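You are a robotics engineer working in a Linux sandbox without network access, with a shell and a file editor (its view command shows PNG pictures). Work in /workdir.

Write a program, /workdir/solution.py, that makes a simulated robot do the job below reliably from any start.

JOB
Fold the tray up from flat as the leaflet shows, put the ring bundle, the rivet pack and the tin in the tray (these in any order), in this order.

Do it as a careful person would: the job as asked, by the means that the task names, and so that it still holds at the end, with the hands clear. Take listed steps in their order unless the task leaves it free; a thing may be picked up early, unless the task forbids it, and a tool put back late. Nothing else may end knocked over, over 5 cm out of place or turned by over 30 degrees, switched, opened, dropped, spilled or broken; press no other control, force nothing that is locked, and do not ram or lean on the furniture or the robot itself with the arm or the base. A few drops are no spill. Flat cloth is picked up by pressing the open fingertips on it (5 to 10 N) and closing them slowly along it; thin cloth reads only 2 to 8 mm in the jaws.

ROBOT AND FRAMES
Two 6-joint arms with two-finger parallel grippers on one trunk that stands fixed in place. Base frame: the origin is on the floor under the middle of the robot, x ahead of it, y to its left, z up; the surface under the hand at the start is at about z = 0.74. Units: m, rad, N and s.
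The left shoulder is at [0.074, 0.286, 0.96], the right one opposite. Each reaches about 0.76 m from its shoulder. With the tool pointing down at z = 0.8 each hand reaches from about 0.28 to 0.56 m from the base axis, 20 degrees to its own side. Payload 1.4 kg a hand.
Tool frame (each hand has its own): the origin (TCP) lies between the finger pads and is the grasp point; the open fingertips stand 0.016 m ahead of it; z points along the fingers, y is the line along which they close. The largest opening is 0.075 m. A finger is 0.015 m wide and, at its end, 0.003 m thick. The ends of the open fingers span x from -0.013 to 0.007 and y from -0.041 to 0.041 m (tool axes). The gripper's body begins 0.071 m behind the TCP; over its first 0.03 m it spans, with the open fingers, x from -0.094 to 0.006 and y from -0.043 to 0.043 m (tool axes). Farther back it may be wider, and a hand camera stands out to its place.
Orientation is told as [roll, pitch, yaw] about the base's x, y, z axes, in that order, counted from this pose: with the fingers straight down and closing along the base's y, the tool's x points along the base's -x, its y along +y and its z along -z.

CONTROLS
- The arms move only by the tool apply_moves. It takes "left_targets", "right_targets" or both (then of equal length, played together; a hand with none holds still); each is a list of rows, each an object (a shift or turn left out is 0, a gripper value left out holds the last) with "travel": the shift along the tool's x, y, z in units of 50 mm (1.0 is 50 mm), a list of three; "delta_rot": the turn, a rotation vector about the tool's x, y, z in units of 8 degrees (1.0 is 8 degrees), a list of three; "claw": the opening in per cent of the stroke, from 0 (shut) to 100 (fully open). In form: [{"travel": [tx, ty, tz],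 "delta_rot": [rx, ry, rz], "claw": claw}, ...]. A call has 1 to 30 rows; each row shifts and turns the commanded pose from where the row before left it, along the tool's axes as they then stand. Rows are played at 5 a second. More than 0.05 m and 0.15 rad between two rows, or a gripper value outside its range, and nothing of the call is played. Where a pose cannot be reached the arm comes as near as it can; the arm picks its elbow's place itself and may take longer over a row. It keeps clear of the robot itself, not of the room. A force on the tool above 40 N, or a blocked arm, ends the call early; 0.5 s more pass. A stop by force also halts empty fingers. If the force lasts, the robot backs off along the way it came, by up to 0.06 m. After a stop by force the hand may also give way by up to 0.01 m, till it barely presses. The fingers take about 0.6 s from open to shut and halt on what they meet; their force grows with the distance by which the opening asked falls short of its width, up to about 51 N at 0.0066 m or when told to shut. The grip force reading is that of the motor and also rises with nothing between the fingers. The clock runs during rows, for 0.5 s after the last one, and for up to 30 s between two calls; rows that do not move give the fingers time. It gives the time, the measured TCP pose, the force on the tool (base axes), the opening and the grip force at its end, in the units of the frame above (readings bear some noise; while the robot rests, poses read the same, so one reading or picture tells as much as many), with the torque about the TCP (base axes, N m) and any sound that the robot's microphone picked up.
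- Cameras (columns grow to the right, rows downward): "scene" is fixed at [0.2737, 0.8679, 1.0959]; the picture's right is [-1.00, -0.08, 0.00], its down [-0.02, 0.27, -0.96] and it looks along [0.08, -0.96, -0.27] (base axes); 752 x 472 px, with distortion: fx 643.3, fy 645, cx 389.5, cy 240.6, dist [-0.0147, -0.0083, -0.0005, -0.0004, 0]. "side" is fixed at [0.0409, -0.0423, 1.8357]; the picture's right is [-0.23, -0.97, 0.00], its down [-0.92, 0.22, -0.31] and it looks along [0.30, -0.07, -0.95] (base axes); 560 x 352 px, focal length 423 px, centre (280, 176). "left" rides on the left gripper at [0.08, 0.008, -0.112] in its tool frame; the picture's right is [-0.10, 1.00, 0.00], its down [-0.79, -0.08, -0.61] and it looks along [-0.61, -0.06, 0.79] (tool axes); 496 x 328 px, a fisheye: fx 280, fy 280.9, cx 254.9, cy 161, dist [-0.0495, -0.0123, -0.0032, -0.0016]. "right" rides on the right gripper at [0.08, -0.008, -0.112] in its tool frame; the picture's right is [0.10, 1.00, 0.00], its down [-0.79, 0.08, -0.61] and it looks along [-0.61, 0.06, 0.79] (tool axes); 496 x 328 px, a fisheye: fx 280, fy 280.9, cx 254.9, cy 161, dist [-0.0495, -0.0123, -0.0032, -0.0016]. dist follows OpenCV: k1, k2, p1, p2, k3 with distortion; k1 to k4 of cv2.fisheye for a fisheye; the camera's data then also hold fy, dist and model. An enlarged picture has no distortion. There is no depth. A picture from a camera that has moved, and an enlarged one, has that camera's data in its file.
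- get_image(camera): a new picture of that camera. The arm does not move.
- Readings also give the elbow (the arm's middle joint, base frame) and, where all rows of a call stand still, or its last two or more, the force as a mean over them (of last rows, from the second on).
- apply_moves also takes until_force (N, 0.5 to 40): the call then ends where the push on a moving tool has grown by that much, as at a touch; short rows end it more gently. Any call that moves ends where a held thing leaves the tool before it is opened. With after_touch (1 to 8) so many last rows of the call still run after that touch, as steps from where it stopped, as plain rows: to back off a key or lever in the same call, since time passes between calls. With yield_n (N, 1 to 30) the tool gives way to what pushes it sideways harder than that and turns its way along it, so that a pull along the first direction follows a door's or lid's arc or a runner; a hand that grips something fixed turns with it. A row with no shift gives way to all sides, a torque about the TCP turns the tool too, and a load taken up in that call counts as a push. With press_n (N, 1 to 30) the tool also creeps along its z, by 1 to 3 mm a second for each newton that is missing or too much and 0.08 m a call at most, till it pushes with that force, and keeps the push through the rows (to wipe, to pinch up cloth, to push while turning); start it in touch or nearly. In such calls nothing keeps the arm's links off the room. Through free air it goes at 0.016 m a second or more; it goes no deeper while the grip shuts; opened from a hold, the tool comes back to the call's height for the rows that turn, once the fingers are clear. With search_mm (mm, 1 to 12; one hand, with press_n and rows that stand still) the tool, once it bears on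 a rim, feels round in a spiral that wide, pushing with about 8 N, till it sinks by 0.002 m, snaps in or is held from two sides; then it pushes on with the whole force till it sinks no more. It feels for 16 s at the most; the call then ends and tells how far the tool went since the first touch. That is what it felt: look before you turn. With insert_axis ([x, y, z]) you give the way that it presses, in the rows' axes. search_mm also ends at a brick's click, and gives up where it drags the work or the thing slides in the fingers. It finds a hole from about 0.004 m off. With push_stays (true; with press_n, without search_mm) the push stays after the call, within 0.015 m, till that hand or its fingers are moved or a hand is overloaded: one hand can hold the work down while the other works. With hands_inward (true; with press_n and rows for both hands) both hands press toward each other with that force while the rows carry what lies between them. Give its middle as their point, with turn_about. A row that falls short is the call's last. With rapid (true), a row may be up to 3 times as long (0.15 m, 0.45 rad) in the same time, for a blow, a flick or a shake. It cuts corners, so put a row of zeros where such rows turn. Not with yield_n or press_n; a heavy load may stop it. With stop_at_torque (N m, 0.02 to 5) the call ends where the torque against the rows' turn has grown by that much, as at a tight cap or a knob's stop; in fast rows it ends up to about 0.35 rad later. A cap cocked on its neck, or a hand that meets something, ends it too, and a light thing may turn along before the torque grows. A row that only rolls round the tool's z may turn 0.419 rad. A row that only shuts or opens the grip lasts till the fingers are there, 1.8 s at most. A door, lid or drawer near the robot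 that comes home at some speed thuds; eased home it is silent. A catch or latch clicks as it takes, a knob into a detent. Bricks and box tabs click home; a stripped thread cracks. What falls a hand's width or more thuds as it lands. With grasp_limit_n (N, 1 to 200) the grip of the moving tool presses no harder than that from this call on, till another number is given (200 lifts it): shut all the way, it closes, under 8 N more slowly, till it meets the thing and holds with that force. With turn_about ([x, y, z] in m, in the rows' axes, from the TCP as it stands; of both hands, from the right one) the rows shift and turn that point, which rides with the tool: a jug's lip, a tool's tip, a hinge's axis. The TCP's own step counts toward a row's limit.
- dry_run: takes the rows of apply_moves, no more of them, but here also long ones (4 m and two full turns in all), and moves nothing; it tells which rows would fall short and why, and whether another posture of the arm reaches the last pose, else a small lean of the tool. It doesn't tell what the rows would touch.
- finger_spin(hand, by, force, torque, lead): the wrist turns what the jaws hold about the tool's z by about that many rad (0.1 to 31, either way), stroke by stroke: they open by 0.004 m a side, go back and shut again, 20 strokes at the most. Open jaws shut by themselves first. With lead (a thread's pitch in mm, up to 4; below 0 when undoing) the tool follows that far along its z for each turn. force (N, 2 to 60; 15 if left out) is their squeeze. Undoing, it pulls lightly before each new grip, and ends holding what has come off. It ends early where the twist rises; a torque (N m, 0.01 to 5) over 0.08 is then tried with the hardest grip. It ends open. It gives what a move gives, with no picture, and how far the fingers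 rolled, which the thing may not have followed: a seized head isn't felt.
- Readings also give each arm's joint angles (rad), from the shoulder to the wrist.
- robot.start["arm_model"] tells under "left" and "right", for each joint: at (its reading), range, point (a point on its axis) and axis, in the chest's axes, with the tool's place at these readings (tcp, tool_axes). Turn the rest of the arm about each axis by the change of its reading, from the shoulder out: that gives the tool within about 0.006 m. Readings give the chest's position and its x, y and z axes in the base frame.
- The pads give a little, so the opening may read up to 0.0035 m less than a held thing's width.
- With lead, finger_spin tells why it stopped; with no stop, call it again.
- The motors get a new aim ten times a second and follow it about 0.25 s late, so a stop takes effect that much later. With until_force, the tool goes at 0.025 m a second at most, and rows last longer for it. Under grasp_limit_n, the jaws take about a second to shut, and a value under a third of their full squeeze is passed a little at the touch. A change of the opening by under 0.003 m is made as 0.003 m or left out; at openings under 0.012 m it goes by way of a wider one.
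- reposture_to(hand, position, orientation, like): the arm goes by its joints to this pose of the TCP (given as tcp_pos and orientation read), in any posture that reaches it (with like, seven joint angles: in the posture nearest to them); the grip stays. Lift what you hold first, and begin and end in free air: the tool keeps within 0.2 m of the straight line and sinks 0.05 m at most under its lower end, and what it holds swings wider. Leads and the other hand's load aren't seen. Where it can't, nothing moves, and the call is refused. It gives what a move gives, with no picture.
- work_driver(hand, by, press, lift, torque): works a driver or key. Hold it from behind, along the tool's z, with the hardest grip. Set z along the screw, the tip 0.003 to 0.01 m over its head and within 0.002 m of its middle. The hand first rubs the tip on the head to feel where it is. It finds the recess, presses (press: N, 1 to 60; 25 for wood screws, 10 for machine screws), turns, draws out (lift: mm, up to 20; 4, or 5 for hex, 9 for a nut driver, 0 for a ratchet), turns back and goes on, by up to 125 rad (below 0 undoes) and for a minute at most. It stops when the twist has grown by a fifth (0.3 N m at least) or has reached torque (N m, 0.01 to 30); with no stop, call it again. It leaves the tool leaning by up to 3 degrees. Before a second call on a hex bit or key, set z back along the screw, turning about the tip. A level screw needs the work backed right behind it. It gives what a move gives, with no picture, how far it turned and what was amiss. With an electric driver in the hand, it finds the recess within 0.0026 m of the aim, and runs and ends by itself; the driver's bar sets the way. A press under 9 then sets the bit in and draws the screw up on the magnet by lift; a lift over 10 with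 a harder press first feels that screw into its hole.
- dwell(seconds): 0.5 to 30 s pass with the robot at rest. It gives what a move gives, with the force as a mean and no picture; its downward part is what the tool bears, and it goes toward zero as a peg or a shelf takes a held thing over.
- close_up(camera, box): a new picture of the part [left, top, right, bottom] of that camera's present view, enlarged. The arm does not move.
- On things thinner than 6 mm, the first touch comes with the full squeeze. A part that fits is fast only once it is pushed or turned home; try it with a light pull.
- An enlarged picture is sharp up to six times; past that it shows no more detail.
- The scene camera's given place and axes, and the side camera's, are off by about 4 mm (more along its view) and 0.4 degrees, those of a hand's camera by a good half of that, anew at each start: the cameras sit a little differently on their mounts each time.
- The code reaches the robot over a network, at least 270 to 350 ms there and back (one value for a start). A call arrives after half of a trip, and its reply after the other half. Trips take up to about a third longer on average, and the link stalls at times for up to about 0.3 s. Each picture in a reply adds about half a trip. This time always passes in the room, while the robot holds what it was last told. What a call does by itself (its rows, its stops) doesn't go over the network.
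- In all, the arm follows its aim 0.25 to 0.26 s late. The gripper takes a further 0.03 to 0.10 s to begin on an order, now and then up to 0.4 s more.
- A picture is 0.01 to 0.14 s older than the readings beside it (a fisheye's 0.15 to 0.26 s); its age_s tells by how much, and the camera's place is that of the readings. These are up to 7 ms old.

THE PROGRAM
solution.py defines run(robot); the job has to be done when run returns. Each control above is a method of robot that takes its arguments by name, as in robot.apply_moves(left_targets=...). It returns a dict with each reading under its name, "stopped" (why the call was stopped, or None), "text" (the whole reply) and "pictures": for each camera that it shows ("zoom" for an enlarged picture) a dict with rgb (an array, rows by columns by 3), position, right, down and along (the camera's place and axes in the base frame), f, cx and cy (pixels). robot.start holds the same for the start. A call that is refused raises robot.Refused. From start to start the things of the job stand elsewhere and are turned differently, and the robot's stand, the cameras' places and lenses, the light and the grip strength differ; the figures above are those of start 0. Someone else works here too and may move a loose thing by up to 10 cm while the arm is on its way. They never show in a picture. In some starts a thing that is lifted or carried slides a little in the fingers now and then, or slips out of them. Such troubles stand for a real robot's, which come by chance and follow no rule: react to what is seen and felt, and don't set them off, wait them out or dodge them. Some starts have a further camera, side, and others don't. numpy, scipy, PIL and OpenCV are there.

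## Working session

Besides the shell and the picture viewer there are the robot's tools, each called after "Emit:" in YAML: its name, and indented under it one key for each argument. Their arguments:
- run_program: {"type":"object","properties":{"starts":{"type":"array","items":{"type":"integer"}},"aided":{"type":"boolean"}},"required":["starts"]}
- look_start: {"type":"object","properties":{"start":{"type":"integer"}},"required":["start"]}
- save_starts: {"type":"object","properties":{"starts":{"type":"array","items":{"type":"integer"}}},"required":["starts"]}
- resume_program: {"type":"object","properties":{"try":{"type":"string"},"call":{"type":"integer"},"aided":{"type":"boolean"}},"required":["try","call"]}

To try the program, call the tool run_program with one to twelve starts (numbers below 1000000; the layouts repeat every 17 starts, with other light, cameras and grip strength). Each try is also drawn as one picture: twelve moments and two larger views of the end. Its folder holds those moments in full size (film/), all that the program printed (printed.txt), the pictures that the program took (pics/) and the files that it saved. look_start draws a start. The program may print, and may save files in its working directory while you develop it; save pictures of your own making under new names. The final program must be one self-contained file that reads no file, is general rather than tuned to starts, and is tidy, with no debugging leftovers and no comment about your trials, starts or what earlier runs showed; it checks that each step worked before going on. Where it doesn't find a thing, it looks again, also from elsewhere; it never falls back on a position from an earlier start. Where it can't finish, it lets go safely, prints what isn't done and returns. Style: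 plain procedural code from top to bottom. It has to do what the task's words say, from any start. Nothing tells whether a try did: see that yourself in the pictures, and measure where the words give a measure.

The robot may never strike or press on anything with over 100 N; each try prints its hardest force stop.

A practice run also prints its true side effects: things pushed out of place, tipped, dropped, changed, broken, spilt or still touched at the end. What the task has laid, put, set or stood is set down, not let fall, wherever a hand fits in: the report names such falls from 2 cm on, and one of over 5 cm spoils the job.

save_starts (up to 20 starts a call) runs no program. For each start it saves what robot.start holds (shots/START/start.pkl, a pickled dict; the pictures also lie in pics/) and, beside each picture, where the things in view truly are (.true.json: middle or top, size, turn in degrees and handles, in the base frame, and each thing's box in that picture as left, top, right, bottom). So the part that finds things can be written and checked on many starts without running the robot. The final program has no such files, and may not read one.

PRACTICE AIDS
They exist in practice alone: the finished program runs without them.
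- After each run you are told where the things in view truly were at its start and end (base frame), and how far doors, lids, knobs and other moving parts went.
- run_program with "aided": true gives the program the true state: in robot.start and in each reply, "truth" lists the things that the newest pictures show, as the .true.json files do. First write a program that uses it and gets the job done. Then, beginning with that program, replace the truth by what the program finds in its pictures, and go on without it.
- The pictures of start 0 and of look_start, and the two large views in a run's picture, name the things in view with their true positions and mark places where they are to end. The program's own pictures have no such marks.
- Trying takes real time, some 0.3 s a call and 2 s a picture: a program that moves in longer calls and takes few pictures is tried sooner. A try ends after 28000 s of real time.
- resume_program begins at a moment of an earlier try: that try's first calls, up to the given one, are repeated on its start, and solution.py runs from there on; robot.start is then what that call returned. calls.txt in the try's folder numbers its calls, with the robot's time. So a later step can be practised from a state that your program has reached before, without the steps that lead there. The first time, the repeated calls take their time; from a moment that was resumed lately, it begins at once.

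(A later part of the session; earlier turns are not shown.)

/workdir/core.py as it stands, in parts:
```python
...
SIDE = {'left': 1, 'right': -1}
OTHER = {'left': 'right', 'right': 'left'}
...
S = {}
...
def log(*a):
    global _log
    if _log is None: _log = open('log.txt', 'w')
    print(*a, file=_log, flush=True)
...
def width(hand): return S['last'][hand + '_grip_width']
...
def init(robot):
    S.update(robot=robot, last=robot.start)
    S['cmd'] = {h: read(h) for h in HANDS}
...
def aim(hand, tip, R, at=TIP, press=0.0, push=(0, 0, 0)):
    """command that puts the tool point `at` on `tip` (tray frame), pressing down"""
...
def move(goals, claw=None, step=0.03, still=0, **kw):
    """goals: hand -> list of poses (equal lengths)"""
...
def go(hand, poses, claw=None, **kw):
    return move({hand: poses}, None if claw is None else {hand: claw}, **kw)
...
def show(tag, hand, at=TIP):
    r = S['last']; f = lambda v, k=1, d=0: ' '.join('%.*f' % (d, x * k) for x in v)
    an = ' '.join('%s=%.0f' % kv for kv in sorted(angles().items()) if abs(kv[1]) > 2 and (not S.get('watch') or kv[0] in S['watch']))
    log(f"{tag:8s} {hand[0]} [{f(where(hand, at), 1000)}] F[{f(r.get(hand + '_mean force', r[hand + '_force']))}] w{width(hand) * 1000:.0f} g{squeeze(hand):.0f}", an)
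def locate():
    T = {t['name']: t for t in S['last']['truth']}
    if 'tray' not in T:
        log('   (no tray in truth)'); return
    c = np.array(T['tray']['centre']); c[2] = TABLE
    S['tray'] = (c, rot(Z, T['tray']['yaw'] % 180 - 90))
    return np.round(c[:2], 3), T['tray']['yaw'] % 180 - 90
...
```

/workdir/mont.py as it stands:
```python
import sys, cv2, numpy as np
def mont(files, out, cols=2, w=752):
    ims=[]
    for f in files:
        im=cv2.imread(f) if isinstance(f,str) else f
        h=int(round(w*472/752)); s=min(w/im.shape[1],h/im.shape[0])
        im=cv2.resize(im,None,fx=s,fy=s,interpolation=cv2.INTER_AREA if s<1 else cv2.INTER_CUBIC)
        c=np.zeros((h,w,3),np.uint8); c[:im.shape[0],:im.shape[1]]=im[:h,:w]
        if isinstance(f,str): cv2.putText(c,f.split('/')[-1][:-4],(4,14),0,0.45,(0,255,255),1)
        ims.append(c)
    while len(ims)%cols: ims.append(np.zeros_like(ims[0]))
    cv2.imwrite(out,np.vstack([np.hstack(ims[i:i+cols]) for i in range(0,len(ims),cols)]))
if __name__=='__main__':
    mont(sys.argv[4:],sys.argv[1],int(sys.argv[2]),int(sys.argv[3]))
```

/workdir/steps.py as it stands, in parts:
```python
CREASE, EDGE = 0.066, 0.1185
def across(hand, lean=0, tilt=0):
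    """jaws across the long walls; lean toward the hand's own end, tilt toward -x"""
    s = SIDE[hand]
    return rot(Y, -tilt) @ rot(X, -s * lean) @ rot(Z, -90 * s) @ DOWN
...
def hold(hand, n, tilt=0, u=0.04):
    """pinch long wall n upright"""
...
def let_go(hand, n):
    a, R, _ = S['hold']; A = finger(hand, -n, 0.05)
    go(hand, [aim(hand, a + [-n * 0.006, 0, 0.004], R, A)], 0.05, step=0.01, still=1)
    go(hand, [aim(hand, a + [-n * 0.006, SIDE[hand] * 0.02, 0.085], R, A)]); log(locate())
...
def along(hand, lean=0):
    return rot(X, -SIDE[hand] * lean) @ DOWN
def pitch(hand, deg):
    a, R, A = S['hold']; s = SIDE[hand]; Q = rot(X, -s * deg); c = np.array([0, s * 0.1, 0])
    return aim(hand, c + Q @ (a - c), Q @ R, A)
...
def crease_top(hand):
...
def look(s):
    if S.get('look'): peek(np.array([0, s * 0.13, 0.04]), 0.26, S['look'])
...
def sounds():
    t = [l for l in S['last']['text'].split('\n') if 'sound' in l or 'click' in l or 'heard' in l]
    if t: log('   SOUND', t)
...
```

```bash
cd /workdir; cat steps.py; echo ------; cat exp.py; cat mk.sh last.sh lastpics.sh
```

```text
CREASE, EDGE = 0.066, 0.1185
def across(hand, lean=0, tilt=0):
    """jaws across the long walls; lean toward the hand's own end, tilt toward -x"""
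    s = SIDE[hand]
    return rot(Y, -tilt) @ rot(X, -s * lean) @ rot(Z, -90 * s) @ DOWN
def finger(hand, toward, w):
    """tip of the finger on the side `toward` (+-1 in x) of a hand held `across`"""
    return np.array([0.002, toward * SIDE[hand] * (w / 2 + 0.0015), 0.016])
def park(hand):
    s = SIDE[hand]
    return aim(hand, [0.0, s * 0.24, 0.13], rot(X, -s * 15) @ rot(Z, -45 * s) @ DOWN)
def raise_wall(n, first='left'):
    second = OTHER[first]
    lean = {first: 10, second: 28}
    R = lambda h, t: across(h, lean[h], n * t)
    A = lambda h, w=None: finger(h, -n, width(h) if w is None else w)
    spot = lambda h, v, z=0.002: np.array([n * v, SIDE[h] * 0.082, z])
    M = np.array([0.002, 0, 0.016])
    V = EDGE + 0.005 - 0.0765
    def down(h, v, press, t=0):
        go(h, [aim(h, spot(h, v, 0.01), R(h, t), A(h, 0.075)), aim(h, spot(h, v), R(h, t), A(h, 0.075)), aim(h, spot(h, v), R(h, t), A(h, 0.075), press)], step=0.012); show('down', h, A(h))
    def bite(h):
        go(h, [], 0, grasp_limit_n=9, still=4); show('bite', h, A(h))
    def tilt(h, angles):
        a = where(h, A(h)); a[2] = 0.002
        go(h, [aim(h, a, R(h, t), A(h, w), 19) for t, w in angles]); show('tilt', h, A(h))
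    def release(h, t, v=V):
        a = where(h, A(h)); a[2] = 0.004
        go(h, [aim(h, a, R(h, t), A(h, 0.075)), aim(h, spot(h, v, 0.008), R(h, 0), A(h, 0.075))], 0.075, step=0.02); show('open', h, A(h))
    move({h: [aim(h, spot(h, V, 0.085) + SIDE[h] * 0.06 * Y, R(h, -2), A(h, 0.075))] for h in HANDS}, {h: 0.075 for h in HANDS})
    move({h: [aim(h, spot(h, V, 0.014), R(h, -2), A(h, 0.075))] for h in HANDS}, step=0.015, still=1)
    m = spot(first, V + 0.039, 0.001)
    go(first, [aim(first, m, R(first, -2), M), aim(first, m - n * 0.018 * X, R(first, -2), A(first, 0.033), 18)], step=0.008, still=1); show('down', first, A(first))
    bite(first)
    down(second, V, 20, -1)
    w = width(first); tilt(first, [(0, w), (2.5, w)])
    bite(second)
    release(first, 2.5)
    w = width(second); tilt(second, [(3, w), (6, w), (9, w - 0.002), (12, w - 0.003)])
    down(first, V, 19)
    bite(first)
    release(second, 12, V + 0.008)
    w = width(first); tilt(first, [(5, w - 0.001), (10, w - 0.003), (15, w - 0.005), (20, w - 0.007), (25, w - 0.009)])
    a = spot(second, V + 0.008)
    down(second, V + 0.008, 10)
    go(second, [aim(second, a, R(second, 0), A(second, 0.036), 10)], 0.036, grasp_limit_n=25, step=0.01, still=1); show('close', second, A(second))
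    a = where(first, A(first)); a[2] = 0.004
    go(first, [aim(first, a, R(first, 25), A(first, 0.075)), aim(first, spot(first, V - 0.005, 0.085), R(first, 0), A(first, 0.075)), park(first)], 0.075); log(locate())
    a = spot(second, CREASE - 0.004)
    go(second, [aim(second, a, R(second, 0), A(second, 0.006), 6)], 0.006, step=0.01, still=2); show('close', second, A(second))
    go(second, [aim(second, a, R(second, t), A(second, 0.006), 6) for t in (12, 24, 36)], step=0.015, still=2); show('over', second, A(second))
    go(second, [aim(second, a, R(second, t), A(second, 0.006), 6) for t in (24, 12, 0)], step=0.02)
    go(second, [aim(second, a + [-n * 0.003, 0, 0.008], R(second, 0), A(second, 0.04))], 0.04, still=1); show('rest', second, A(second))
    go(second, [aim(second, a + [0, 0, 0.085], R(second, 0), A(second, 0.04)), park(second)]); show('up', second, A(second))
def drag(grips, goal, press=6):
    R = {h: rot(Z, -30 * SIDE[h]) @ DOWN for h in grips}
    move({h: [aim(h, g + 0.06 * Z, R[h]), aim(h, g + 0.012 * Z, R[h])] for h, g in grips.items()}, {h: 0.03 for h in grips}, still=1)
    move({h: [aim(h, g, R[h]), aim(h, g, R[h], TIP, press)] for h, g in grips.items()}, step=0.008, still=1)
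    for h in grips: show('press', h)
    start = S['tray']; poses = {h: [] for h in grips}
    for t in np.linspace(0.1, 1, 10):
        S['tray'] = between(start, goal, t)
        for h, g in grips.items():
            way = (goal[0] + goal[1] @ g - start[0] - start[1] @ g) @ S['tray'][1]
            poses[h].append(aim(h, g, R[h], TIP, press, 0.4 * press * way / np.linalg.norm(way)))
    move(poses, step=0.01, still=2)
    for h in grips: show('dragged', h)
    log(locate())
    p = {h: where(h) for h in grips}
    move({h: [aim(h, p[h], R[h], TIP, press), aim(h, p[h] + 0.01 * Z, R[h]), aim(h, p[h] + 0.06 * Z, R[h])] for h in grips}); log(locate())
def hold(hand, n, tilt=0, u=0.04):
    """pinch long wall n upright"""
    R = across(hand, 15, n * tilt); A = lambda w: finger(hand, -n, w)
    a = lambda v, z=0.002: np.array([n * v, SIDE[hand] * u, z])
    go(hand, [aim(hand, a(0.04, 0.085) + SIDE[hand] * 0.025 * Y, R, A(0.075))], 0.075)
    go(hand, [aim(hand, a(0.04, 0.012), R, A(0.075)), aim(hand, a(0.052, 0.005), R, A(0.075))], step=0.015, still=1); show('down', hand, A(0.075))
    go(hand, [aim(hand, a(0.056), R, A(0.04), 5)], 0.04, grasp_limit_n=200, step=0.01)
    go(hand, [aim(hand, a(CREASE - 0.003), R, A(0.002), 5)], 0.0, step=0.01, still=2); show('hold', hand, A(0.002)); log(locate())
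    S['hold'] = (a(CREASE - 0.003), R, A(0.002))
def let_go(hand, n):
    a, R, _ = S['hold']; A = finger(hand, -n, 0.05)
    go(hand, [aim(hand, a + [-n * 0.006, 0, 0.004], R, A)], 0.05, step=0.01, still=1)
    go(hand, [aim(hand, a + [-n * 0.006, SIDE[hand] * 0.02, 0.085], R, A)]); log(locate())
def turn_ear(hand, n):
    R = across(hand, 32); s = SIDE[hand]
    p = lambda u, v, z=0.024: aim(hand, [n * v, s * u, z], R)
    go(hand, [p(0.17, 0.094, 0.1)], 0.0)
    go(hand, [p(0.143, 0.094)], step=0.02); show('out', hand)
    go(hand, [p(0.14, 0.055), p(0.125, 0.035)], step=0.012); show('mid', hand)
    go(hand, [p(0.088, 0.034)], step=0.01, still=2); show('in', hand)
    go(hand, [p(0.15, 0.03, 0.03), p(0.17, 0.03, 0.1)], step=0.02); show('off', hand)
def along(hand, lean=0):
    return rot(X, -SIDE[hand] * lean) @ DOWN
def pitch(hand, deg):
    a, R, A = S['hold']; s = SIDE[hand]; Q = rot(X, -s * deg); c = np.array([0, s * 0.1, 0])
    return aim(hand, c + Q @ (a - c), Q @ R, A)
def flatten(n, hand='right'):
    R = lambda t: across(hand, 15, n * t); A = lambda w: finger(hand, -n, w)
    a = lambda z: np.array([n * (CREASE - 0.044), SIDE[hand] * 0.02, z])
    p = lambda t, w, f=0, press=15: aim(hand, a(0.002), R(t), A(w), press, -n * f * X)
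    go(hand, [aim(hand, a(0.085), R(0), A(0.075))], 0.075, grasp_limit_n=200)
    go(hand, [aim(hand, a(0.012), R(0), A(0.075)), aim(hand, a(0.002), R(0), A(0.075)), p(0, 0.075)], step=0.015); show('down', hand, A(0.075))
    go(hand, [p(0, w, f) for w, f in ((0.07, 0), (0.065, 1), (0.06, 2), (0.055, 2), (0.05, 2), (0.045, 2))], (0.075, 0.045), still=1)
    go(hand, [p(t, 0.045, 2) for t in (10, 20, 30)]); show('tilt', hand, A(width(hand)))
    go(hand, [p(30, w, 2) for w in (0.04, 0.035, 0.03, 0.026)], (0.045, 0.026), still=2); show('close', hand, A(width(hand)))
    go(hand, [p(30 - 30 * k, 0.026 + 0.049 * k, 0, 10) for k in np.linspace(0.125, 1, 8)], (0.026, 0.075))
    go(hand, [aim(hand, a(0.002), R(0), A(0.075)), aim(hand, a(0.085), R(0), A(0.075))], step=0.02); show('off', hand); log(locate())
def crease_top(hand):
    s = SIDE[hand]; holder = OTHER[hand]
    R = along(hand, 45); F = np.array([0, s * 0.0375, 0.016])
    p = lambda u, z: aim(hand, [0, s * u, z], R, F)
    a, Rh, A = S['hold']
    move({holder: [pitch(holder, 7)], hand: [p(0.25, 0.07)]}, {hand: 0.075}); show('pitch', holder)
    go(hand, [p(0.235, 0.012), p(0.19, 0.008)], step=0.02); show('under', hand, F)
    move({holder: [aim(holder, a, Rh, A, 6)], hand: [p(0.175, 0.025)]}, step=0.01); show('lower', hand, F)
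    go(hand, [p(0.15, 0.04), p(0.125, 0.04), p(0.108, 0.036)], step=0.012, still=1); show('crease', hand, F); look(s)
    go(hand, [p(0.16, 0.05), p(0.21, 0.05), p(0.21, 0.012)], step=0.02); show('back', hand, F)
def raise_end(hand):
    s = SIDE[hand]; holder = OTHER[hand]
    F = lambda w: np.array([0.002, s * w / 2, 0.016])
    p = lambda u, z, lean=45, w=0.075: aim(hand, [0, s * u, z], along(hand, lean), F(w))
    a, Rh, A = S['hold']; n = np.sign(a[0])
    go(holder, [pitch(holder, 7)], step=0.01); show('pitch', holder)
    go(hand, [p(0.135, 0.007)], step=0.02); show('under', hand, F(0.075)); look(s)
    go(holder, [aim(holder, a, Rh, A, 10)], step=0.01)
    go(holder, [aim(holder, a, Rh, finger(holder, -n, 0.03), 12)], 0.03, step=0.008); show('lower', hand, F(0.075))
    go(hand, [p(0.135, 0.022), p(0.125, 0.033)], step=0.008); show('raise', hand, F(0.075)); look(s)
    go(hand, [p(0.112, 0.038), p(0.101, 0.04)], step=0.008, still=1); show('raise', hand, F(0.075)); look(s)
    for z, lean, w in ((0.04, 45, 0.048), (0.04, 25, 0.045), (0.04, 5, 0.045), (0.025, 0, 0.04), (0.014, 0, 0.03), (0.01, 0, 0.015), (0.01, 0, 0)):
        go(hand, [p(0.102, z, lean, max(w, 0.007))], w, step=0.01, still=1); show('roll', hand, F(width(hand))); look(s)
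        log([l for l in S['last']['text'].split('\n') if 'sound' in l or 'click' in l])
def look(s):
    if S.get('look'): peek(np.array([0, s * 0.13, 0.04]), 0.26, S['look'])
def go_park():
    for k in range(3):
        move({h: [park(h)] for h in HANDS}, still=1)
        off = [h for h in HANDS if np.linalg.norm(read(h)[0] - S['cmd'][h][0]) > 0.006]
        log('park', [np.round((read(h)[0] - S['cmd'][h][0]) * 1000) for h in HANDS], 'calls', S['calls'])
        if not off: return
        for h in off: S['cmd'][h] = read(h)
def sounds():
    t = [l for l in S['last']['text'].split('\n') if 'sound' in l or 'click' in l or 'heard' in l]
    if t: log('   SOUND', t)
def roll(hand):
    s = SIDE[hand]
    F = lambda w: np.array([0.002, s * w / 2, 0.016])
    p = lambda u, z, lean, w, f=0: aim(hand, [0, s * u, z], along(hand, lean), F(w), 1e-6, -s * f * Y)
    go(hand, [p(0.2, 0.08, 45, 0.038), p(0.19, 0.042, 45, 0.038)], 0.038); show('ready', hand, F(0.038))
    for u, f in ((0.14, 1), (0.12, 1), (0.103, 1.5)):
        go(hand, [p(u, 0.042, 45, 0.038, f)], step=0.012); show('roll', hand, F(0.038))
    look(s); w0 = 0.038
    for z, lean, w in ((0.042, 25, 0.038), (0.042, 5, 0.038), (0.03, 0, 0.036), (0.02, 0, 0.028), (0.016, 0, 0.016), (0.014, 0, 0.005), (0.005, 0, 0.0)):
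        go(hand, [p(0.103, z, lean, w, 1.5)], (w0, w), step=0.005, still=2); show('shut', hand, F(width(hand))); look(s); sounds(); w0 = w
def flatten2(n, hand='right', c=0.054):
    R = lambda t: across(hand, 15, n * t); A = lambda w: finger(hand, -n, w)
    a = lambda z: np.array([n * (CREASE - c), SIDE[hand] * 0.02, z])
    p = lambda t, w, f=0, press=15: aim(hand, a(0.002), R(t), A(w), press, -n * f * X)
    go(hand, [aim(hand, a(0.085), R(0), A(0.075))], 0.075, grasp_limit_n=200)
    go(hand, [aim(hand, a(0.012), R(0), A(0.075)), aim(hand, a(0.002), R(0), A(0.075)), p(0, 0.075)], step=0.015); show('down', hand, A(0.075))
    go(hand, [p(0, w, f) for w, f in ((0.07, 0), (0.065, 1), (0.06, 2), (0.055, 2))], (0.075, 0.055), still=1)
    go(hand, [p(t, 0.055, 2) for t in (10, 20, 30)]); show('tilt', hand, A(width(hand)))
    go(hand, [p(30, w, 2) for w in (0.05, 0.045, 0.04, 0.035, 0.03)], (0.055, 0.03), still=2); show('close', hand, A(width(hand)))
    go(hand, [p(30, w, 2) for w in (0.026, 0.022, 0.018, 0.014)], (0.03, 0.014), still=2); show('close', hand, A(width(hand))); peek(np.array([n*0.05,0.1,0.01]),0.15)
    go(hand, [p(t, 0.014, 0, 22) for t in (20, 10)], still=2); show('press', hand, A(width(hand)))
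    if n > 0: S['last'] = S['robot'].dwell(seconds=30); show('dwell', hand)
    go(hand, [p(30, 0.014, 0, 12)])
    go(hand, [p(30 - 30 * k, 0.014 + 0.061 * k, 0, 10) for k in np.linspace(0.1, 1, 10)], (0.014, 0.075))
    go(hand, [aim(hand, a(0.002), R(0), A(0.075)), aim(hand, a(0.085), R(0), A(0.075))], step=0.02); show('off', hand); log(locate())
------
def run(robot):
    init(robot); log(locate())
    flatten2(-1); flatten2(1); go_park(); show('end','left')
#!/bin/bash
cd /workdir; cat core.py steps.py exp.py > solution.py; python3 -m py_compile solution.py
#!/bin/bash
d=$(ls -d /workdir/runs/* | sort -V | tail -1); echo $d; cut -c1-${1:-220} $d/log.txt $d/printed.txt; ls $d/pics | grep png | grep -v ^000 | tr '\n' ' '
#!/bin/bash
d=$(ls -d /workdir/runs/* | sort -V | tail -1); python3 /workdir/mont.py /workdir/pics/m.png ${1:-2} ${2:-600} $(ls $d/pics/*.png | grep -v /000_ | tail -${3:-100})
```

```bash
cd /workdir; ls runs | tail -8; ls runs/040*/ runs/040*/pics; cat runs/040*/log.txt | cut -c1-200; tail -3 runs/040*/calls.txt | cut -c1-200; ls pics | head -50; cat shots/0/pics/*scene*.true.json | head -120
```

```text
033_start0
034_start0
035_start0
036_start0
037_start0
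038_start0
039_start0
040_start0
runs/040_start0/:
calls.txt
film
film.png
log.txt
pics
printed.txt
solution.py

runs/040_start0/pics:
098_scene.json
098_scene.png
099_zoom.json
099_zoom.png
112_zoom.json
112_zoom.png
(array([ 0.355, -0.002]), 1.0)
down     r [-15 -18 3] F[1 2 16] w75 g0 bw=73 fw=72
tilt     r [-12 -17 5] F[-6 -2 15] w54 g0 bw=107 fw=72
close    r [-15 -16 5] F[-3 -1 14] w30 g1 bw=141 fw=72 lbe=-6 rbe=-6
close    r [-21 -18 5] F[-3 1 15] w14 g4 bw=145 fw=72 lbe=-16 rbe=-16
press    r [-28 -20 3] F[0 1 21] w14 g2 bw=113 fw=71 lbe=-4 rbe=-4
off      r [-54 -17 84] F[4 4 -2] w69 g0 bw=83 fw=71 lbe=-4 rbe=-4
(array([ 0.381, -0.004]), 0.0)
down     r [12 -20 4] F[4 4 15] w75 g0 bw=83 fw=71 lbe=-4 rbe=-4
tilt     r [8 -21 3] F[2 1 15] w54 g0 bw=83 fw=111 lbe=-4 rbe=-4
close    r [12 -21 3] F[2 0 14] w30 g2 bw=83 fw=143 lbe=-4 lfe=-10 rbe=-4 rfe=-10
close    r [20 -21 8] F[2 -1 13] w14 g4 bw=83 fw=150 lbe=-4 lfe=-20 rbe=-4 rfe=-20
press    r [22 -23 11] F[-5 -0 23] w17 g19 bw=83 fw=147 lbe=-4 lfe=-20 rbe=-4 rfe=-20
dwell    r [32 -21 13] F[-5 -0 23] w17 g20 bw=83 fw=147 lbe=-4 lfe=-18 rbe=-4 rfe=-18
   STOP stopped in row 4 (right hand): the held thing left the tool; the commanded pose is now the measured one
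off      r [43 -23 70] F[-6 -4 -2] w70 g0 bw=82 fw=87 lfe=-7 rbe=-4 rfe=-7
(array([ 0.335, -0.005]), 0.0)
park [array([-0.,  0., -0.]), array([-0., -1., -2.])] calls 21
end      l [-0 240 130] F[4 -0 0] w75 g0 bw=82 lbe=-4 lfe=-7 rbe=-4 rfe=-7
86 242.5 s apply_moves
87 244.8 s apply_moves
88 247.7 s apply_moves
m.png
m2.png
scenes0.png
scenes1.png
{"time_s": 0.0, "things": [{"name": "tray", "centre": [0.313, -0.029, 0.741], "size": [0.201, 0.132, 0.002], "yaw": 92.0, "tilt": 0, "foot_top_z": [0.74, 0.742], "box": [361, 280, 460, 331]}, {"name": "ring bundle", "centre": [0.479, 0.303, 0.761], "size": [0.054, 0.035, 0.042], "yaw": 171.0, "tilt": 0, "foot_top_z": [0.74, 0.782], "box": [200, 375, 259, 429]}, {"name": "tray inside", "top": [0.309, -0.029, 0.742], "size": [0.162, 0.106], "yaw": 92.0}, {"name": "rivet pack", "centre": [0.542, -0.419, 0.756], "size": [0.07, 0.045, 0.032], "yaw": 128.0, "tilt": 0, "foot_top_z": [0.74, 0.772], "box": [294, 215, 328, 239]}, {"name": "tin", "centre": [0.258, -0.441, 0.756], "size": [0.049, 0.049, 0.032], "yaw": -117.0, "tilt": 0, "foot_top_z": [0.74, 0.772], "box": [435, 216, 458, 236]}, {"name": "tray right outer wall", "centre": [0.308, 0.098, 0.741], "moves": "turns", "axis": [1.0, 0.03, 0.0], "pivot": [0.309, 0.072, 0.741], "now": 0.0, "shut_open": [90.0, 0.0], "box": [357, 330, 463, 349]}, {"name": "tray right back ear", "centre": [0.218, 0.096, 0.741], "handles": [[0.221, 0.121, 0.741]], "moves": "turns", "axis": [1.0, 0.03, 0.0], "pivot": [0.217, 0.066, 0.741], "now": 0.0, "shut_open": [90.0, 0.0], "box": [462, 330, 498, 352]}, {"name": "tray back wall", "centre": [0.221, -0.032, 0.741], "moves": "turns", "axis": [-0.03, 1.0, 0.0], "pivot": [0.247, -0.031, 0.741], "now": 0.0, "shut_open": [90.0, 0.0], "box": [452, 282, 498, 332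]}, {"name": "tray right wall top", "centre": [0.307, 0.126, 0.741], "moves": "turns", "axis": [1.0, 0.03, 0.0], "pivot": [0.308, 0.124, 0.741], "now": 0.0, "shut_open": [90.0, 0.0], "box": [359, 346, 461, 350]}, {"name": "tray right inner wall", "centre": [0.306, 0.154, 0.741], "handles": [[0.306, 0.172, 0.741]], "moves": "turns", "axis": [1.0, 0.03, 0.0], "pivot": [0.307, 0.129, 0.741], "now": 0.0, "shut_open": [90.0, 0.0], "box": [358, 348, 461, 370]}, {"name": "tray right front ear", "centre": [0.399, 0.102, 0.741], "handles": [[0.394, 0.126, 0.741]], "moves": "turns", "axis": [1.0, 0.03, 0.0], "pivot": [0.402, 0.073, 0.741], "now": 0.0, "shut_open": [90.0, 0.0], "box": [322, 329, 359, 350]}, {"name": "tray front wall", "centre": [0.405, -0.026, 0.741], "moves": "turns", "axis": [0.03, -1.0, 0.0], "pivot": [0.379, -0.027, 0.741], "now": 0.0, "shut_open": [90.0, 0.0], "box": [323, 281, 372, 331]}, {"name": "tray left wall top", "centre": [0.318, -0.184, 0.741], "moves": "turns", "axis": [-1.0, -0.03, 0.0], "pivot": [0.318, -0.182, 0.741], "now": 0.0, "shut_open": [90.0, 0.0], "box": [375, 270, 450, 272]}, {"name": "tray left outer wall", "centre": [0.317, -0.156, 0.741], "moves": "turns", "axis": [-1.0, -0.03, 0.0], "pivot": [0.316, -0.13, 0.741], "now": 0.0, "shut_open": [90.0, 0.0], "box": [372, 271, 453, 282]}, {"name": "tray left inner wall", "centre": [0.319, -0.212, 0.741], "handles": [[0.319, -0.23, 0.741]], "moves": "turns", "axis": [-1.0, -0.03, 0.0], "pivot": [0.318, -0.186, 0.741], "now": 0.0, "shut_open": [90.0, 0.0], "box": [375, 261, 450, 271]}, {"name": "tray left back ear", "centre": [0.226, -0.16, 0.741], "handles": [[0.231, -0.184, 0.741]], "moves": "turns", "axis": [-1.0, -0.03, 0.0], "pivot": [0.223, -0.13, 0.741], "now": 0.0, "shut_open": [90.0, 0.0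], "box": [452, 270, 483, 283]}]}
```

View /workdir/start0/pics/000_scene.png

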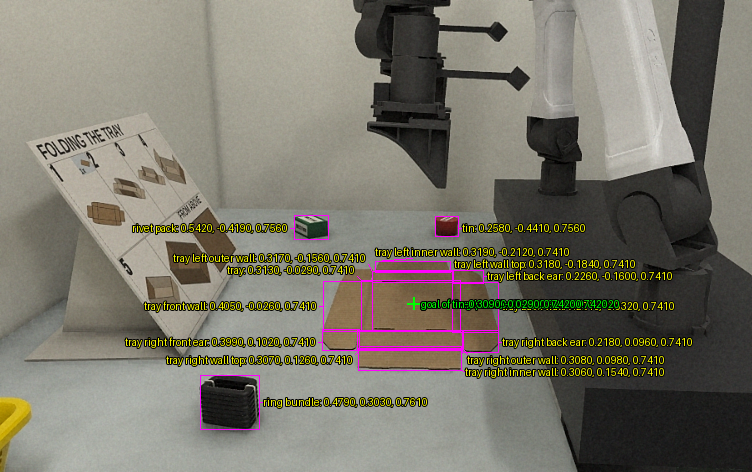

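```bash
cd /workdir
cat >> steps.py <<'E'
def sweep_ear(hand, n, a0, a1):
    R = across(hand, 32); s = SIDE[hand]; r = 0.044
    def p(a, z=0.024):
        t = np.radians(a)
        return aim(hand, [n * (CREASE + 0.002 - r * np.sin(t)), s * (0.0985 + r * np.cos(t)), z], R)
    go(hand, [p(a0, 0.09)], 0.0)
    go(hand, [p(a0)], step=0.02); show('out', hand)
    go(hand, [p(a) for a in np.linspace(a0, a1, 1 + int((a1 - a0) / 12))], step=0.012, still=2); show('in', hand)
    go(hand, [p(a) for a in np.linspace(a1, 60, 1 + int((a1 - 60) / 20))] + [p(55, 0.09)], step=0.02); show('off', hand)
def lift_end(hand):
    s = SIDE[hand]; holder = OTHER[hand]
    F = lambda w: np.array([0.002, s * w / 2, 0.016])
    p = lambda u, z, lean=45, w=0.075: aim(hand, [0, s * u, z], along(hand, lean), F(w))
    a, Rh, A = S['hold']
    move({holder: [pitch(holder, 7)], hand: [p(0.22, 0.09), p(0.22, 0.012)]}, {hand: 0.075}); show('pitch', holder)
    go(hand, [p(0.135, 0.007)], step=0.02); show('under', hand, F(0.075))
    go(holder, [aim(holder, a, Rh, A, 10)], step=0.01); show('lower', hand, F(0.075))
    go(hand, [p(0.135, 0.022), p(0.125, 0.03)], step=0.008); show('raise', hand, F(0.075))
    go(hand, [p(0.112, 0.034), p(0.098, 0.035)], step=0.008, still=1); show('raise', hand, F(0.075)); look(s)
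    go(hand, [p(0.19, 0.028)], step=0.02); show('back', hand, F(0.075))
def roll(hand):
    s = SIDE[hand]
    F = lambda w: np.array([0.002, s * w / 2, 0.016])
    p = lambda u, z, lean, w, f=0: aim(hand, [0, s * u, z], along(hand, lean), F(w), 1e-6, -s * f * Y)
    w0 = 0.045
    go(hand, [p(0.19, 0.028, 45, w0)], w0, still=2); show('ready', hand, F(w0))
    for u, z, f in ((0.14, 0.028, 1), (0.12, 0.031, 1), (0.103, 0.035, 1.5)):
        go(hand, [p(u, z, 45, w0, f)], step=0.012); show('roll', hand, F(w0))
    look(s)
    for z, lean, w in ((0.036, 25, 0.04), (0.036, 5, 0.038), (0.028, 0, 0.034), (0.02, 0, 0.026), (0.016, 0, 0.016), (0.014, 0, 0.005), (0.008, 0, 0.0)):
        go(hand, [p(0.103, z, lean, w, 1.5)], (w0, w), step=0.005, still=2); show('shut', hand, F(width(hand))); sounds(); w0 = w
        if z in (0.028, 0.016, 0.008): look(s)
E
cat > exp.py <<'E'
def run(robot):
    init(robot); log(locate())
    hold('left', 1, -5, 0.07); sweep_ear('right', 1, -35, 115); crease_top('right'); sweep_ear('right', 1, 30, 170); let_go('left', 1); log(S['calls'])
    hold('left', -1, -5, 0.07); sweep_ear('right', -1, -35, 170); log(S['calls'])
E
./mk.sh
```

```text
(no output)
```

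Emit:
resume_program:
  try: "040_start0"
  call: 88
  aided: true

```text
start 0: the program ran to its end; ended at 313 s after 27 calls; force stops 0; side effects: kit tray is still touched; kit tray back is still touched; picture: runs/041_start0/film.png
truly, at the start (base frame, m): tray middle [0.313, -0.029, 0.741], turned 92.0 degrees; ring bundle middle [0.479, 0.303, 0.761], turned 171.0 degrees; tray inside top [0.309, -0.029, 0.742], turned 92.0 degrees; rivet pack middle [0.542, -0.419, 0.756], turned 128.0 degrees; tin middle [0.258, -0.441, 0.756], turned -117.0 degrees; tray right outer wall middle [0.308, 0.098, 0.741], turned to 0.0 degrees (shut 90.0, open 0.0); tray right back ear middle [0.218, 0.096, 0.741], turned to 0.0 degrees (shut 90.0, open 0.0); tray back wall middle [0.221, -0.032, 0.741], turned to 0.0 degrees (shut 90.0, open 0.0); tray right wall top middle [0.307, 0.126, 0.741], turned to 0.0 degrees (shut 90.0, open 0.0); tray right inner wall middle [0.306, 0.154, 0.741], turned to 0.0 degrees (shut 90.0, open 0.0); tray right front ear middle [0.399, 0.102, 0.741], turned to 0.0 degrees (shut 90.0, open 0.0); tray front wall middle [0.405, -0.026, 0.741], turned to 0.0 degrees (shut 90.0, open 0.0); tray left wall top middle [0.318, -0.184, 0.741], turned to 0.0 degrees (shut 90.0, open 0.0); tray left outer wall middle [0.317, -0.156, 0.741], turned to 0.0 degrees (shut 90.0, open 0.0); tray left inner wall middle [0.319, -0.212, 0.741], turned to 0.0 degrees (shut 90.0, open 0.0); tray left back ear middle [0.226, -0.16, 0.741], turned to 0.0 degrees (shut 90.0, open 0.0)
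truly, at the end (base frame, m): tray middle [0.349, 0.005, 0.741], turned 95.0 degrees; ring bundle middle [0.479, 0.303, 0.761], turned 171.0 degrees; tray inside top [0.345, 0.005, 0.742], turned 95.0 degrees; rivet pack middle [0.542, -0.419, 0.756], turned 128.0 degrees; tin middle [0.258, -0.441, 0.756], turned -117.0 degrees; tray right back ear middle [0.269, 0.127, 0.765], turned to -3.1 degrees (shut 90.0, open 0.0); tray back wall middle [0.28, -0.001, 0.767], turned to 82.9 degrees (shut 90.0, open 0.0); tray left back ear middle [0.29, -0.128, 0.765], turned to -1.9 degrees (shut 90.0, open 0.0); tray right outer wall middle [0.339, 0.132, 0.741], turned to 0.2 degrees (shut 90.0, open 0.0); tray left inner wall middle [0.362, -0.16, 0.769], turned to 1.3 degrees (shut 90.0, open 0.0); tray right wall top middle [0.337, 0.16, 0.741], turned to 1.1 degrees (shut 90.0, open 0.0); tray left wall top middle [0.361, -0.148, 0.744], turned to 64.8 degrees (shut 90.0, open 0.0); tray left outer wall middle [0.359, -0.122, 0.741], turned to 0.4 degrees (shut 90.0, open 0.0); tray right inner wall middle [0.335, 0.188, 0.742], turned to 1.0 degrees (shut 90.0, open 0.0); tray left front ear middle [0.396, -0.09, 0.768], turned to 89.9 degrees (shut 90.0, open 0.0); tray right front ear middle [0.411, 0.138, 0.765], turned to -8.1 degrees (shut 90.0, open 0.0)
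truly, parts that move: tray right outer wall turns from 90 (shut) to 0 (open) degrees: 0 at the start, 0 to 3.5 on the way, 0.2 at the end; tray right back ear turns from 90 (shut) to 0 (open) degrees: 0 at the start, -16.9 to 0 on the way, -3.1 at the end; tray back wall turns from 90 (shut) to 0 (open) degrees: 0 at the start, 0 to 145.4 on the way, 82.9 at the end; tray right wall top turns from 90 (shut) to 0 (open) degrees: 0 at the start, 0 to 1.3 on the way, 1.1 at the end; tray right inner wall turns from 90 (shut) to 0 (open) degrees: 0 at the start, 0 to 1.1 on the way, 1 at the end; tray right front ear turns from 90 (shut) to 0 (open) degrees: 0 at the start, -20.8 to 0 on the way, -8.1 at the end; tray front wall turns from 90 (shut) to 0 (open) degrees: 0 at the start, 0 to 150.9 on the way, 85.4 at the end; tray left wall top turns from 90 (shut) to 0 (open) degrees: 0 at the start, 0 to 128.8 on the way, 64.8 at the end
```

```bash
cd /workdir; ./last.sh; tail -1 runs/041*/calls.txt
```

```text
/workdir/runs/041_start0
(array([ 0.335, -0.005]), 0.0)
down     l [49 68 8] F[-3 1 1] w75 g0 bw=82 fw=87 lbe=-4 lfe=-7 rbe=-4 rfe=-7
hold     l [72 67 4] F[5 -2 4] w1 g51 bw=82 fw=88 lbe=-4 lfe=-7 rbe=-4 rfe=-7
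(array([ 0.343, -0.005]), 0.0)
out      r [92 -136 26] F[2 0 1] w0 g39 bw=82 fw=88 lfe=-7 rbe=-4 rfe=-7
in       r [27 -80 25] F[-4 -2 1] w0 g39 bw=82 fw=88 lbe=-4 lfe=124 rfe=-7
off      r [29 -125 87] F[0 0 -1] w0 g39 fw=88 lbe=-4 lfe=65 rbe=-4 rfe=-7
pitch    l [67 68 11] F[2 -1 2] w1 g51 fw=86 lbe=-4 lfe=65 rbe=-3 rfe=-8 row=4
under    r [-1 -190 7] F[2 -1 1] w75 g0 fw=86 lbe=-4 lfe=65 rbe=-3 rfe=-8 row=4
lower    r [-2 -177 21] F[-1 0 -2] w75 g1 fw=86 lbe=-4 lfe=65 liw=8 low=13 lwt=9 rbe=-3 rfe=-8
crease   r [-0 -113 34] F[-3 -2 1] w75 g1 bw=82 fw=86 lbe=-4 lfe=82 liw=9 low=6 lwt=129 rfe=-8
back     r [-0 -212 14] F[0 0 2] w75 g0 fw=86 lbe=-4 lfe=65 lwt=66 rbe=-3 rfe=-8
out      r [46 -136 25] F[-1 -1 1] w0 g35 fw=86 lbe=-4 lfe=65 lwt=66 rbe=-3 rfe=-8
in       r [56 -56 25] F[-4 -2 0] w0 g36 bw=82 fw=86 lbe=-4 lfe=171 lwt=66 rfe=-8
off      r [30 -124 88] F[0 0 -2] w0 g35 fw=86 lbe=-4 lfe=91 lwt=66 rbe=-3 rfe=-8
(array([ 0.339, -0.002]), 1.0)
19
down     l [-47 70 11] F[2 -0 6] w75 g0 bw=82 fw=86 lbe=-4 lfe=91 lwt=65 rbe=-3
hold     l [-76 71 4] F[-4 1 10] w1 g51 bw=87 lbe=-4 lfe=90 lwt=65 rbe=-3 rfe=-8
(array([ 0.324, -0.004]), 1.0)
out      r [-94 -133 26] F[0 -1 3] w0 g36 bw=87 lbe=-4 lfe=90 lwt=65 rbe=-3 rfe=-8
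in       r [-62 -55 24] F[1 0 -1] w0 g36 bw=84 lfe=90 lwt=65 rbe=-3 rfe=-8
off      r [-35 -123 90] F[-2 0 -2] w0 g36 bw=83 lfe=90 lwt=65 rbe=-3 rfe=-8
27
115 312.9 s apply_movesls: cannot access '/workdir/runs/041_start0/pics': No such file or directory
```

```bash
cd /workdir
cat >> steps.py <<'E'
def hold(hand, n, tilt=0, u=0.04):
    """pinch long wall n upright"""
    R = across(hand, 15, n * tilt); M = np.array([0.002, 0, 0.016])
    a = lambda z: np.array([n * (CREASE + 0.001), SIDE[hand] * u, z])
    go(hand, [aim(hand, a(0.085) + SIDE[hand] * 0.025 * Y, R, M)], 0.05)
    go(hand, [aim(hand, a(0.02), R, M), aim(hand, a(0.008), R, M)], step=0.015, still=1); show('down', hand, M)
    go(hand, [], 0.0, grasp_limit_n=200, still=2)
    go(hand, [aim(hand, a(0.008), R, M, 4)], still=1); show('hold', hand, M); log(locate())
    S['hold'] = (a(0.008), R, M)
def let_go(hand, n):
    a, R, M = S['hold']
    go(hand, [aim(hand, a, R, M)], 0.05, still=1)
    go(hand, [aim(hand, a + [0, SIDE[hand] * 0.02, 0.08], R, M)]); log(locate())
E
cat > exp.py <<'E'
def run(robot):
    init(robot); log(locate())
    hold('left', 1, -5, 0.07); sweep_ear('right', 1, -35, 170); let_go('left', 1); log(S['calls'])
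    hold('left', -1, -5, 0.07); sweep_ear('right', -1, -35, 115); crease_top('right'); sweep_ear('right', -1, 30, 170); log(S['calls'])
    S['look'] = 'scene'
    lift_end('right'); log(S['calls']); roll('right')
E
./mk.sh
```

```text
(no output)
```

Emit:
resume_program:
  try: "040_start0"
  call: 88
  aided: true

```text
start 0: the program ran to its end; ended at 351 s after 50 calls; force stops 0; side effects: kit tray back is still touched; kit tray left side is still touched; kit tray left inner is still touched; picture: runs/042_start0/film.png
truly, at the start (base frame, m): tray middle [0.313, -0.029, 0.741], turned 92.0 degrees; ring bundle middle [0.479, 0.303, 0.761], turned 171.0 degrees; tray inside top [0.309, -0.029, 0.742], turned 92.0 degrees; rivet pack middle [0.542, -0.419, 0.756], turned 128.0 degrees; tin middle [0.258, -0.441, 0.756], turned -117.0 degrees; tray right outer wall middle [0.308, 0.098, 0.741], turned to 0.0 degrees (shut 90.0, open 0.0); tray right back ear middle [0.218, 0.096, 0.741], turned to 0.0 degrees (shut 90.0, open 0.0); tray back wall middle [0.221, -0.032, 0.741], turned to 0.0 degrees (shut 90.0, open 0.0); tray right wall top middle [0.307, 0.126, 0.741], turned to 0.0 degrees (shut 90.0, open 0.0); tray right inner wall middle [0.306, 0.154, 0.741], turned to 0.0 degrees (shut 90.0, open 0.0); tray right front ear middle [0.399, 0.102, 0.741], turned to 0.0 degrees (shut 90.0, open 0.0); tray front wall middle [0.405, -0.026, 0.741], turned to 0.0 degrees (shut 90.0, open 0.0); tray left wall top middle [0.318, -0.184, 0.741], turned to 0.0 degrees (shut 90.0, open 0.0); tray left outer wall middle [0.317, -0.156, 0.741], turned to 0.0 degrees (shut 90.0, open 0.0); tray left inner wall middle [0.319, -0.212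, 0.741], turned to 0.0 degrees (shut 90.0, open 0.0); tray left back ear middle [0.226, -0.16, 0.741], turned to 0.0 degrees (shut 90.0, open 0.0)
truly, at the end (base frame, m): tray middle [0.333, 0.007, 0.741], turned 92.0 degrees; ring bundle middle [0.479, 0.303, 0.761], turned 171.0 degrees; tray inside top [0.329, 0.006, 0.742], turned 92.0 degrees; rivet pack middle [0.542, -0.419, 0.756], turned 128.0 degrees; tin middle [0.258, -0.441, 0.756], turned -117.0 degrees; tray left inner wall middle [0.336, -0.09, 0.769], turned to 107.9 degrees (shut 90.0, open 0.0); tray left outer wall middle [0.336, -0.094, 0.767], turned to 89.7 degrees (shut 90.0, open 0.0); tray left wall top middle [0.336, -0.092, 0.794], turned to 72.4 degrees (shut 90.0, open 0.0); tray left back ear middle [0.297, -0.093, 0.768], turned to 89.6 degrees (shut 90.0, open 0.0); tray left front ear middle [0.374, -0.091, 0.767], turned to 89.6 degrees (shut 90.0, open 0.0); tray right back ear middle [0.259, 0.132, 0.765], turned to -2.1 degrees (shut 90.0, open 0.0); tray back wall middle [0.264, 0.004, 0.767], turned to 84.5 degrees (shut 90.0, open 0.0); tray right outer wall middle [0.329, 0.133, 0.741], turned to 0.6 degrees (shut 90.0, open 0.0); tray right wall top middle [0.328, 0.162, 0.742], turned to 1.2 degrees (shut 90.0, open 0.0); tray front wall middle [0.401, 0.009, 0.767], turned to 86.2 degrees (shut 90.0, open 0.0); tray right inner wall middle [0.327, 0.19, 0.743], turned to 1.3 degrees (shut 90.0, open 0.0)
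truly, parts that move: tray right outer wall turns from 90 (shut) to 0 (open) degrees: 0 at the start, 0 to 4.4 on the way, 0.6 at the end; tray right back ear turns from 90 (shut) to 0 (open) degrees: 0 at the start, -4 to 0 on the way, -2.1 at the end; tray back wall turns from 90 (shut) to 0 (open) degrees: 0 at the start, 0 to 91.5 on the way, 84.5 at the end; tray right wall top turns from 90 (shut) to 0 (open) degrees: 0 at the start, 0 to 1.9 on the way, 1.2 at the end; tray right inner wall turns from 90 (shut) to 0 (open) degrees: 0 at the start, 0 to 1.7 on the way, 1.3 at the end; tray right front ear turns from 90 (shut) to 0 (open) degrees: 0 at the start, -7.7 to 0 on the way, -7.7 at the end; tray front wall turns from 90 (shut) to 0 (open) degrees: 0 at the start, 0 to 86.8 on the way, 86.2 at the end; tray left wall top turns from 90 (shut) to 0 (open) degrees: 0 at the start, -1.3 to 127.9 on the way, 72.4 at the end
```

```bash
cd /workdir; ./last.sh; tail -1 runs/042*/calls.txt; ./lastpics.sh 3 500 5
```

```text
/workdir/runs/042_start0
(array([ 0.335, -0.005]), 0.0)
down     l [67 68 11] F[0 0 2] w50 g0 bw=82 fw=87 lbe=-4 lfe=-7 rbe=-4 rfe=-7
hold     l [67 69 9] F[3 -2 4] w1 g51 bw=82 fw=86 lbe=-4 lfe=-7 rbe=-4 rfe=-7
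(array([ 0.335, -0.005]), 1.0)
out      r [92 -137 26] F[0 0 3] w0 g40 bw=82 fw=86 lfe=-7 rbe=-4 rfe=-7
in       r [56 -56 25] F[-4 -1 1] w0 g40 bw=82 fw=86 lbe=-4 lfe=171 rfe=-7
off      r [29 -125 87] F[3 1 -2] w0 g39 fw=86 lbe=-4 lfe=91 rbe=-4 rfe=-7
(array([ 0.335, -0.005]), 0.0)
10
down     l [-68 69 9] F[0 1 1] w50 g0 bw=82 lbe=-4 lfe=91 rbe=-4 rfe=-7
hold     l [-67 70 9] F[0 0 4] w1 g52 bw=84 lbe=-4 lfe=91 rbe=-4 rfe=-7
(array([ 0.333, -0.005]), 1.0)
out      r [-95 -134 27] F[-1 1 2] w0 g40 bw=84 lbe=-4 lfe=91 rbe=-4 rfe=-7
in       r [-33 -84 25] F[-1 -2 1] w0 g39 bw=84 fw=86 lbe=124 lfe=91 rbe=-4
off      r [-35 -126 88] F[-0 1 -2] w0 g39 bw=84 lbe=65 lfe=91 rbe=-4 rfe=-7
pitch    l [-64 70 15] F[-1 1 4] w1 g51 bw=83 fw=86 lbe=65 rbe=-3 rfe=-8 row=3
under    r [-1 -193 7] F[2 0 1] w75 g0 bw=83 lbe=65 lfe=91 rbe=-3 rfe=-8 row=3
lower    r [-2 -177 22] F[1 -1 -2] w75 g1 bw=84 lbe=65 lfe=91 liw=8 low=15 lwt=9 rbe=-2 rfe=-8
crease   r [-2 -115 35] F[-0 -1 1] w75 g0 bw=84 fw=86 lbe=84 lfe=91 liw=8 low=10 lwt=128 rbe=-2
back     r [-1 -211 13] F[0 -0 1] w75 g0 bw=84 lbe=65 lfe=91 low=4 lwt=65 rbe=-2 rfe=-8
   STOP stopped in row 10 (right hand): the held thing left the tool; the commanded pose is now the measured one
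out      r [-46 -135 25] F[-1 -2 2] w0 g36 bw=84 lbe=65 lfe=91 lwt=65 rbe=-2 rfe=-8
in       r [-56 -57 24] F[4 1 -2] w0 g36 bw=84 fw=86 lbe=169 lfe=91 lwt=65 rbe=-2
off      r [-33 -125 89] F[-0 1 -2] w0 g36 bw=84 lbe=90 lfe=91 lwt=65 rbe=-2 rfe=-8
27
pitch    l [-59 65 21] F[-1 -2 -0] w1 g51 bw=82 lbe=90 lfe=91 low=-7 lwt=53 rbe=-2 rfe=-7 row=4
under    r [-1 -134 9] F[0 -1 -2] w75 g0 bw=82 fw=86 lbe=104 lfe=96 liw=2 low=-2 lwt=76 rbe=-2 row=4
lower    r [-1 -134 9] F[1 -0 -1] w75 g0 bw=91 fw=86 lbe=91 lfe=91 low=9 lwt=65 rbe=-2
raise    r [-3 -131 25] F[-1 -2 -3] w75 g0 bw=92 fw=86 lbe=91 lfe=91 low=26 lwt=65 rbe=-2
raise    r [-4 -107 30] F[-1 -2 -0] w75 g0 bw=87 fw=86 lbe=90 lfe=91 low=55 lwt=65 rbe=-2
back     r [-2 -190 27] F[-2 2 1] w75 g0 bw=84 lbe=90 lfe=91 low=25 lwt=65 rbe=-2 rfe=-8
33
ready    r [-1 -189 28] F[-2 1 1] w45 g0 bw=84 lbe=90 lfe=91 low=25 lwt=65 rbe=-2 rfe=-8
roll     r [-2 -137 29] F[2 -1 0] w45 g0 bw=84 lbe=90 lfe=91 liw=3 low=42 lwt=88 rbe=-2 rfe=-8
roll     r [-2 -117 32] F[1 -2 -1] w45 g0 bw=84 fw=86 lbe=90 lfe=91 liw=4 low=48 lwt=96 rbe=-2
roll     r [-3 -102 36] F[0 -2 -2] w45 g0 bw=84 fw=86 lbe=90 lfe=91 liw=3 low=68 lwt=85 rbe=-2
shut     r [-1 -98 39] F[1 -1 0] w39 g1 bw=84 fw=86 lbe=93 lfe=91 liw=4 low=76 lwt=95 rbe=-2
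shut     r [-1 -93 47] F[-3 -2 5] w39 g0 bw=85 fw=86 lbe=106 lfe=91 liw=8 low=85 lwt=90 rbe=-2
shut     r [-2 -90 48] F[-3 -3 9] w36 g8 bw=86 fw=86 lbe=110 lfe=91 liw=20 low=89 lwt=80 rbe=-2
shut     r [-1 -89 47] F[2 -0 14] w28 g10 bw=86 fw=86 lbe=110 lfe=91 liw=50 low=90 lwt=56 rbe=-2
shut     r [-0 -88 46] F[1 -0 15] w18 g12 bw=86 fw=86 lbe=100 lfe=100 liw=120 low=91 rbe=-2
shut     r [-0 -91 23] F[-1 0 4] w6 g20 bw=85 fw=86 lbe=90 lfe=90 liw=108 low=90 lwt=72 rbe=-2
shut     r [-0 -91 23] F[-0 1 7] w6 g48 bw=84 fw=86 lbe=90 lfe=90 liw=108 low=90 lwt=72 rbe=-2
160_scene.png 161_zoom.png 167_zoom.png 172_zoom.png 175_zoom.png 178_zoom.png 138 350.4 s close_up
```

View /workdir/pics/m.png

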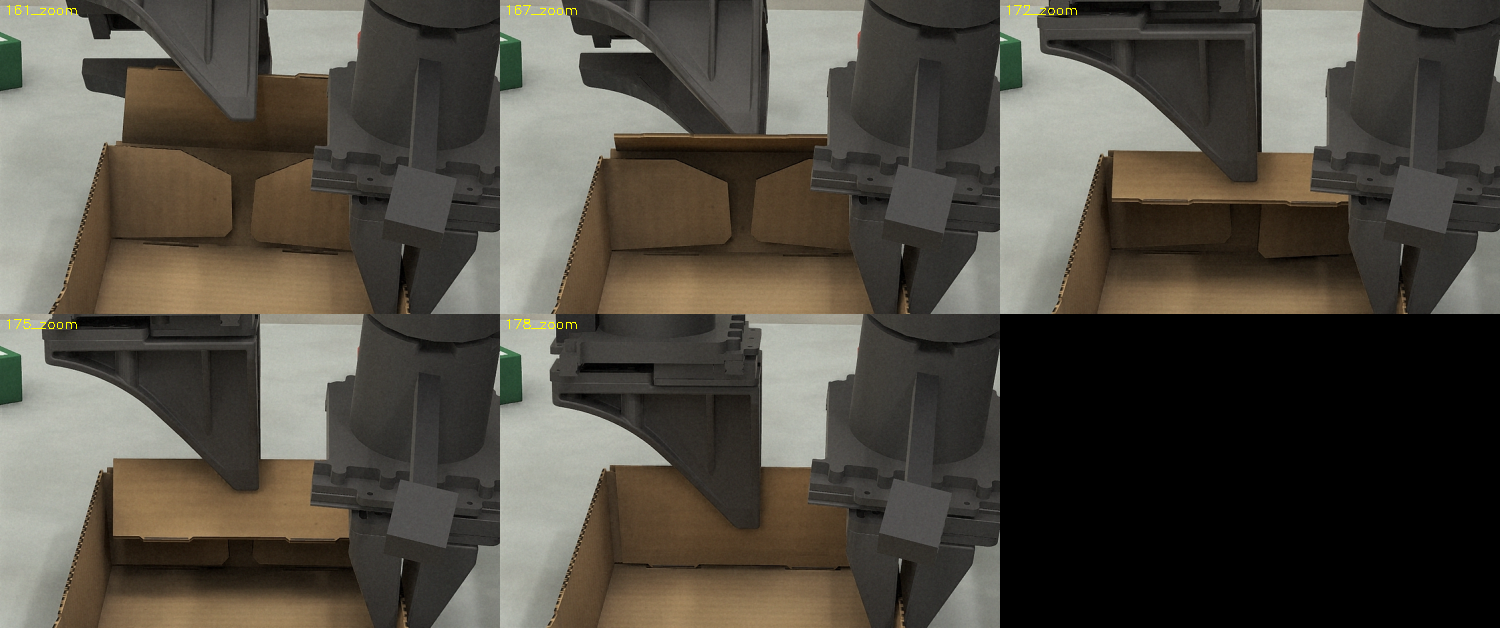

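```bash
cd /workdir
grep -n "" runs/042*/calls.txt | sed -n '112,140p' | tr '\n' ';'
```

```text
112:112 302.7 s apply_moves;113:113 304.6 s apply_moves;114:114 308.2 s apply_moves;115:115 311.1 s apply_moves;116:116 315.3 s apply_moves;117:117 317.2 s apply_moves;118:118 318.9 s apply_moves;119:119 320.5 s apply_moves;120:120 322.4 s apply_moves;121:121 322.7 s get_image;122:122 323.3 s close_up;123:123 325.3 s apply_moves;124:124 326.7 s apply_moves;125:125 328.6 s apply_moves;126:126 329.8 s apply_moves;127:127 331.1 s apply_moves;128:128 331.4 s close_up;129:129 335.6 s apply_moves;130:130 339.2 s apply_moves;131:131 341.1 s apply_moves;132:132 341.4 s close_up;133:133 343.3 s apply_moves;134:134 345.6 s apply_moves;135:135 346.0 s close_up;136:136 348.4 s apply_moves;137:137 350.1 s apply_moves;138:138 350.4 s close_up;
```

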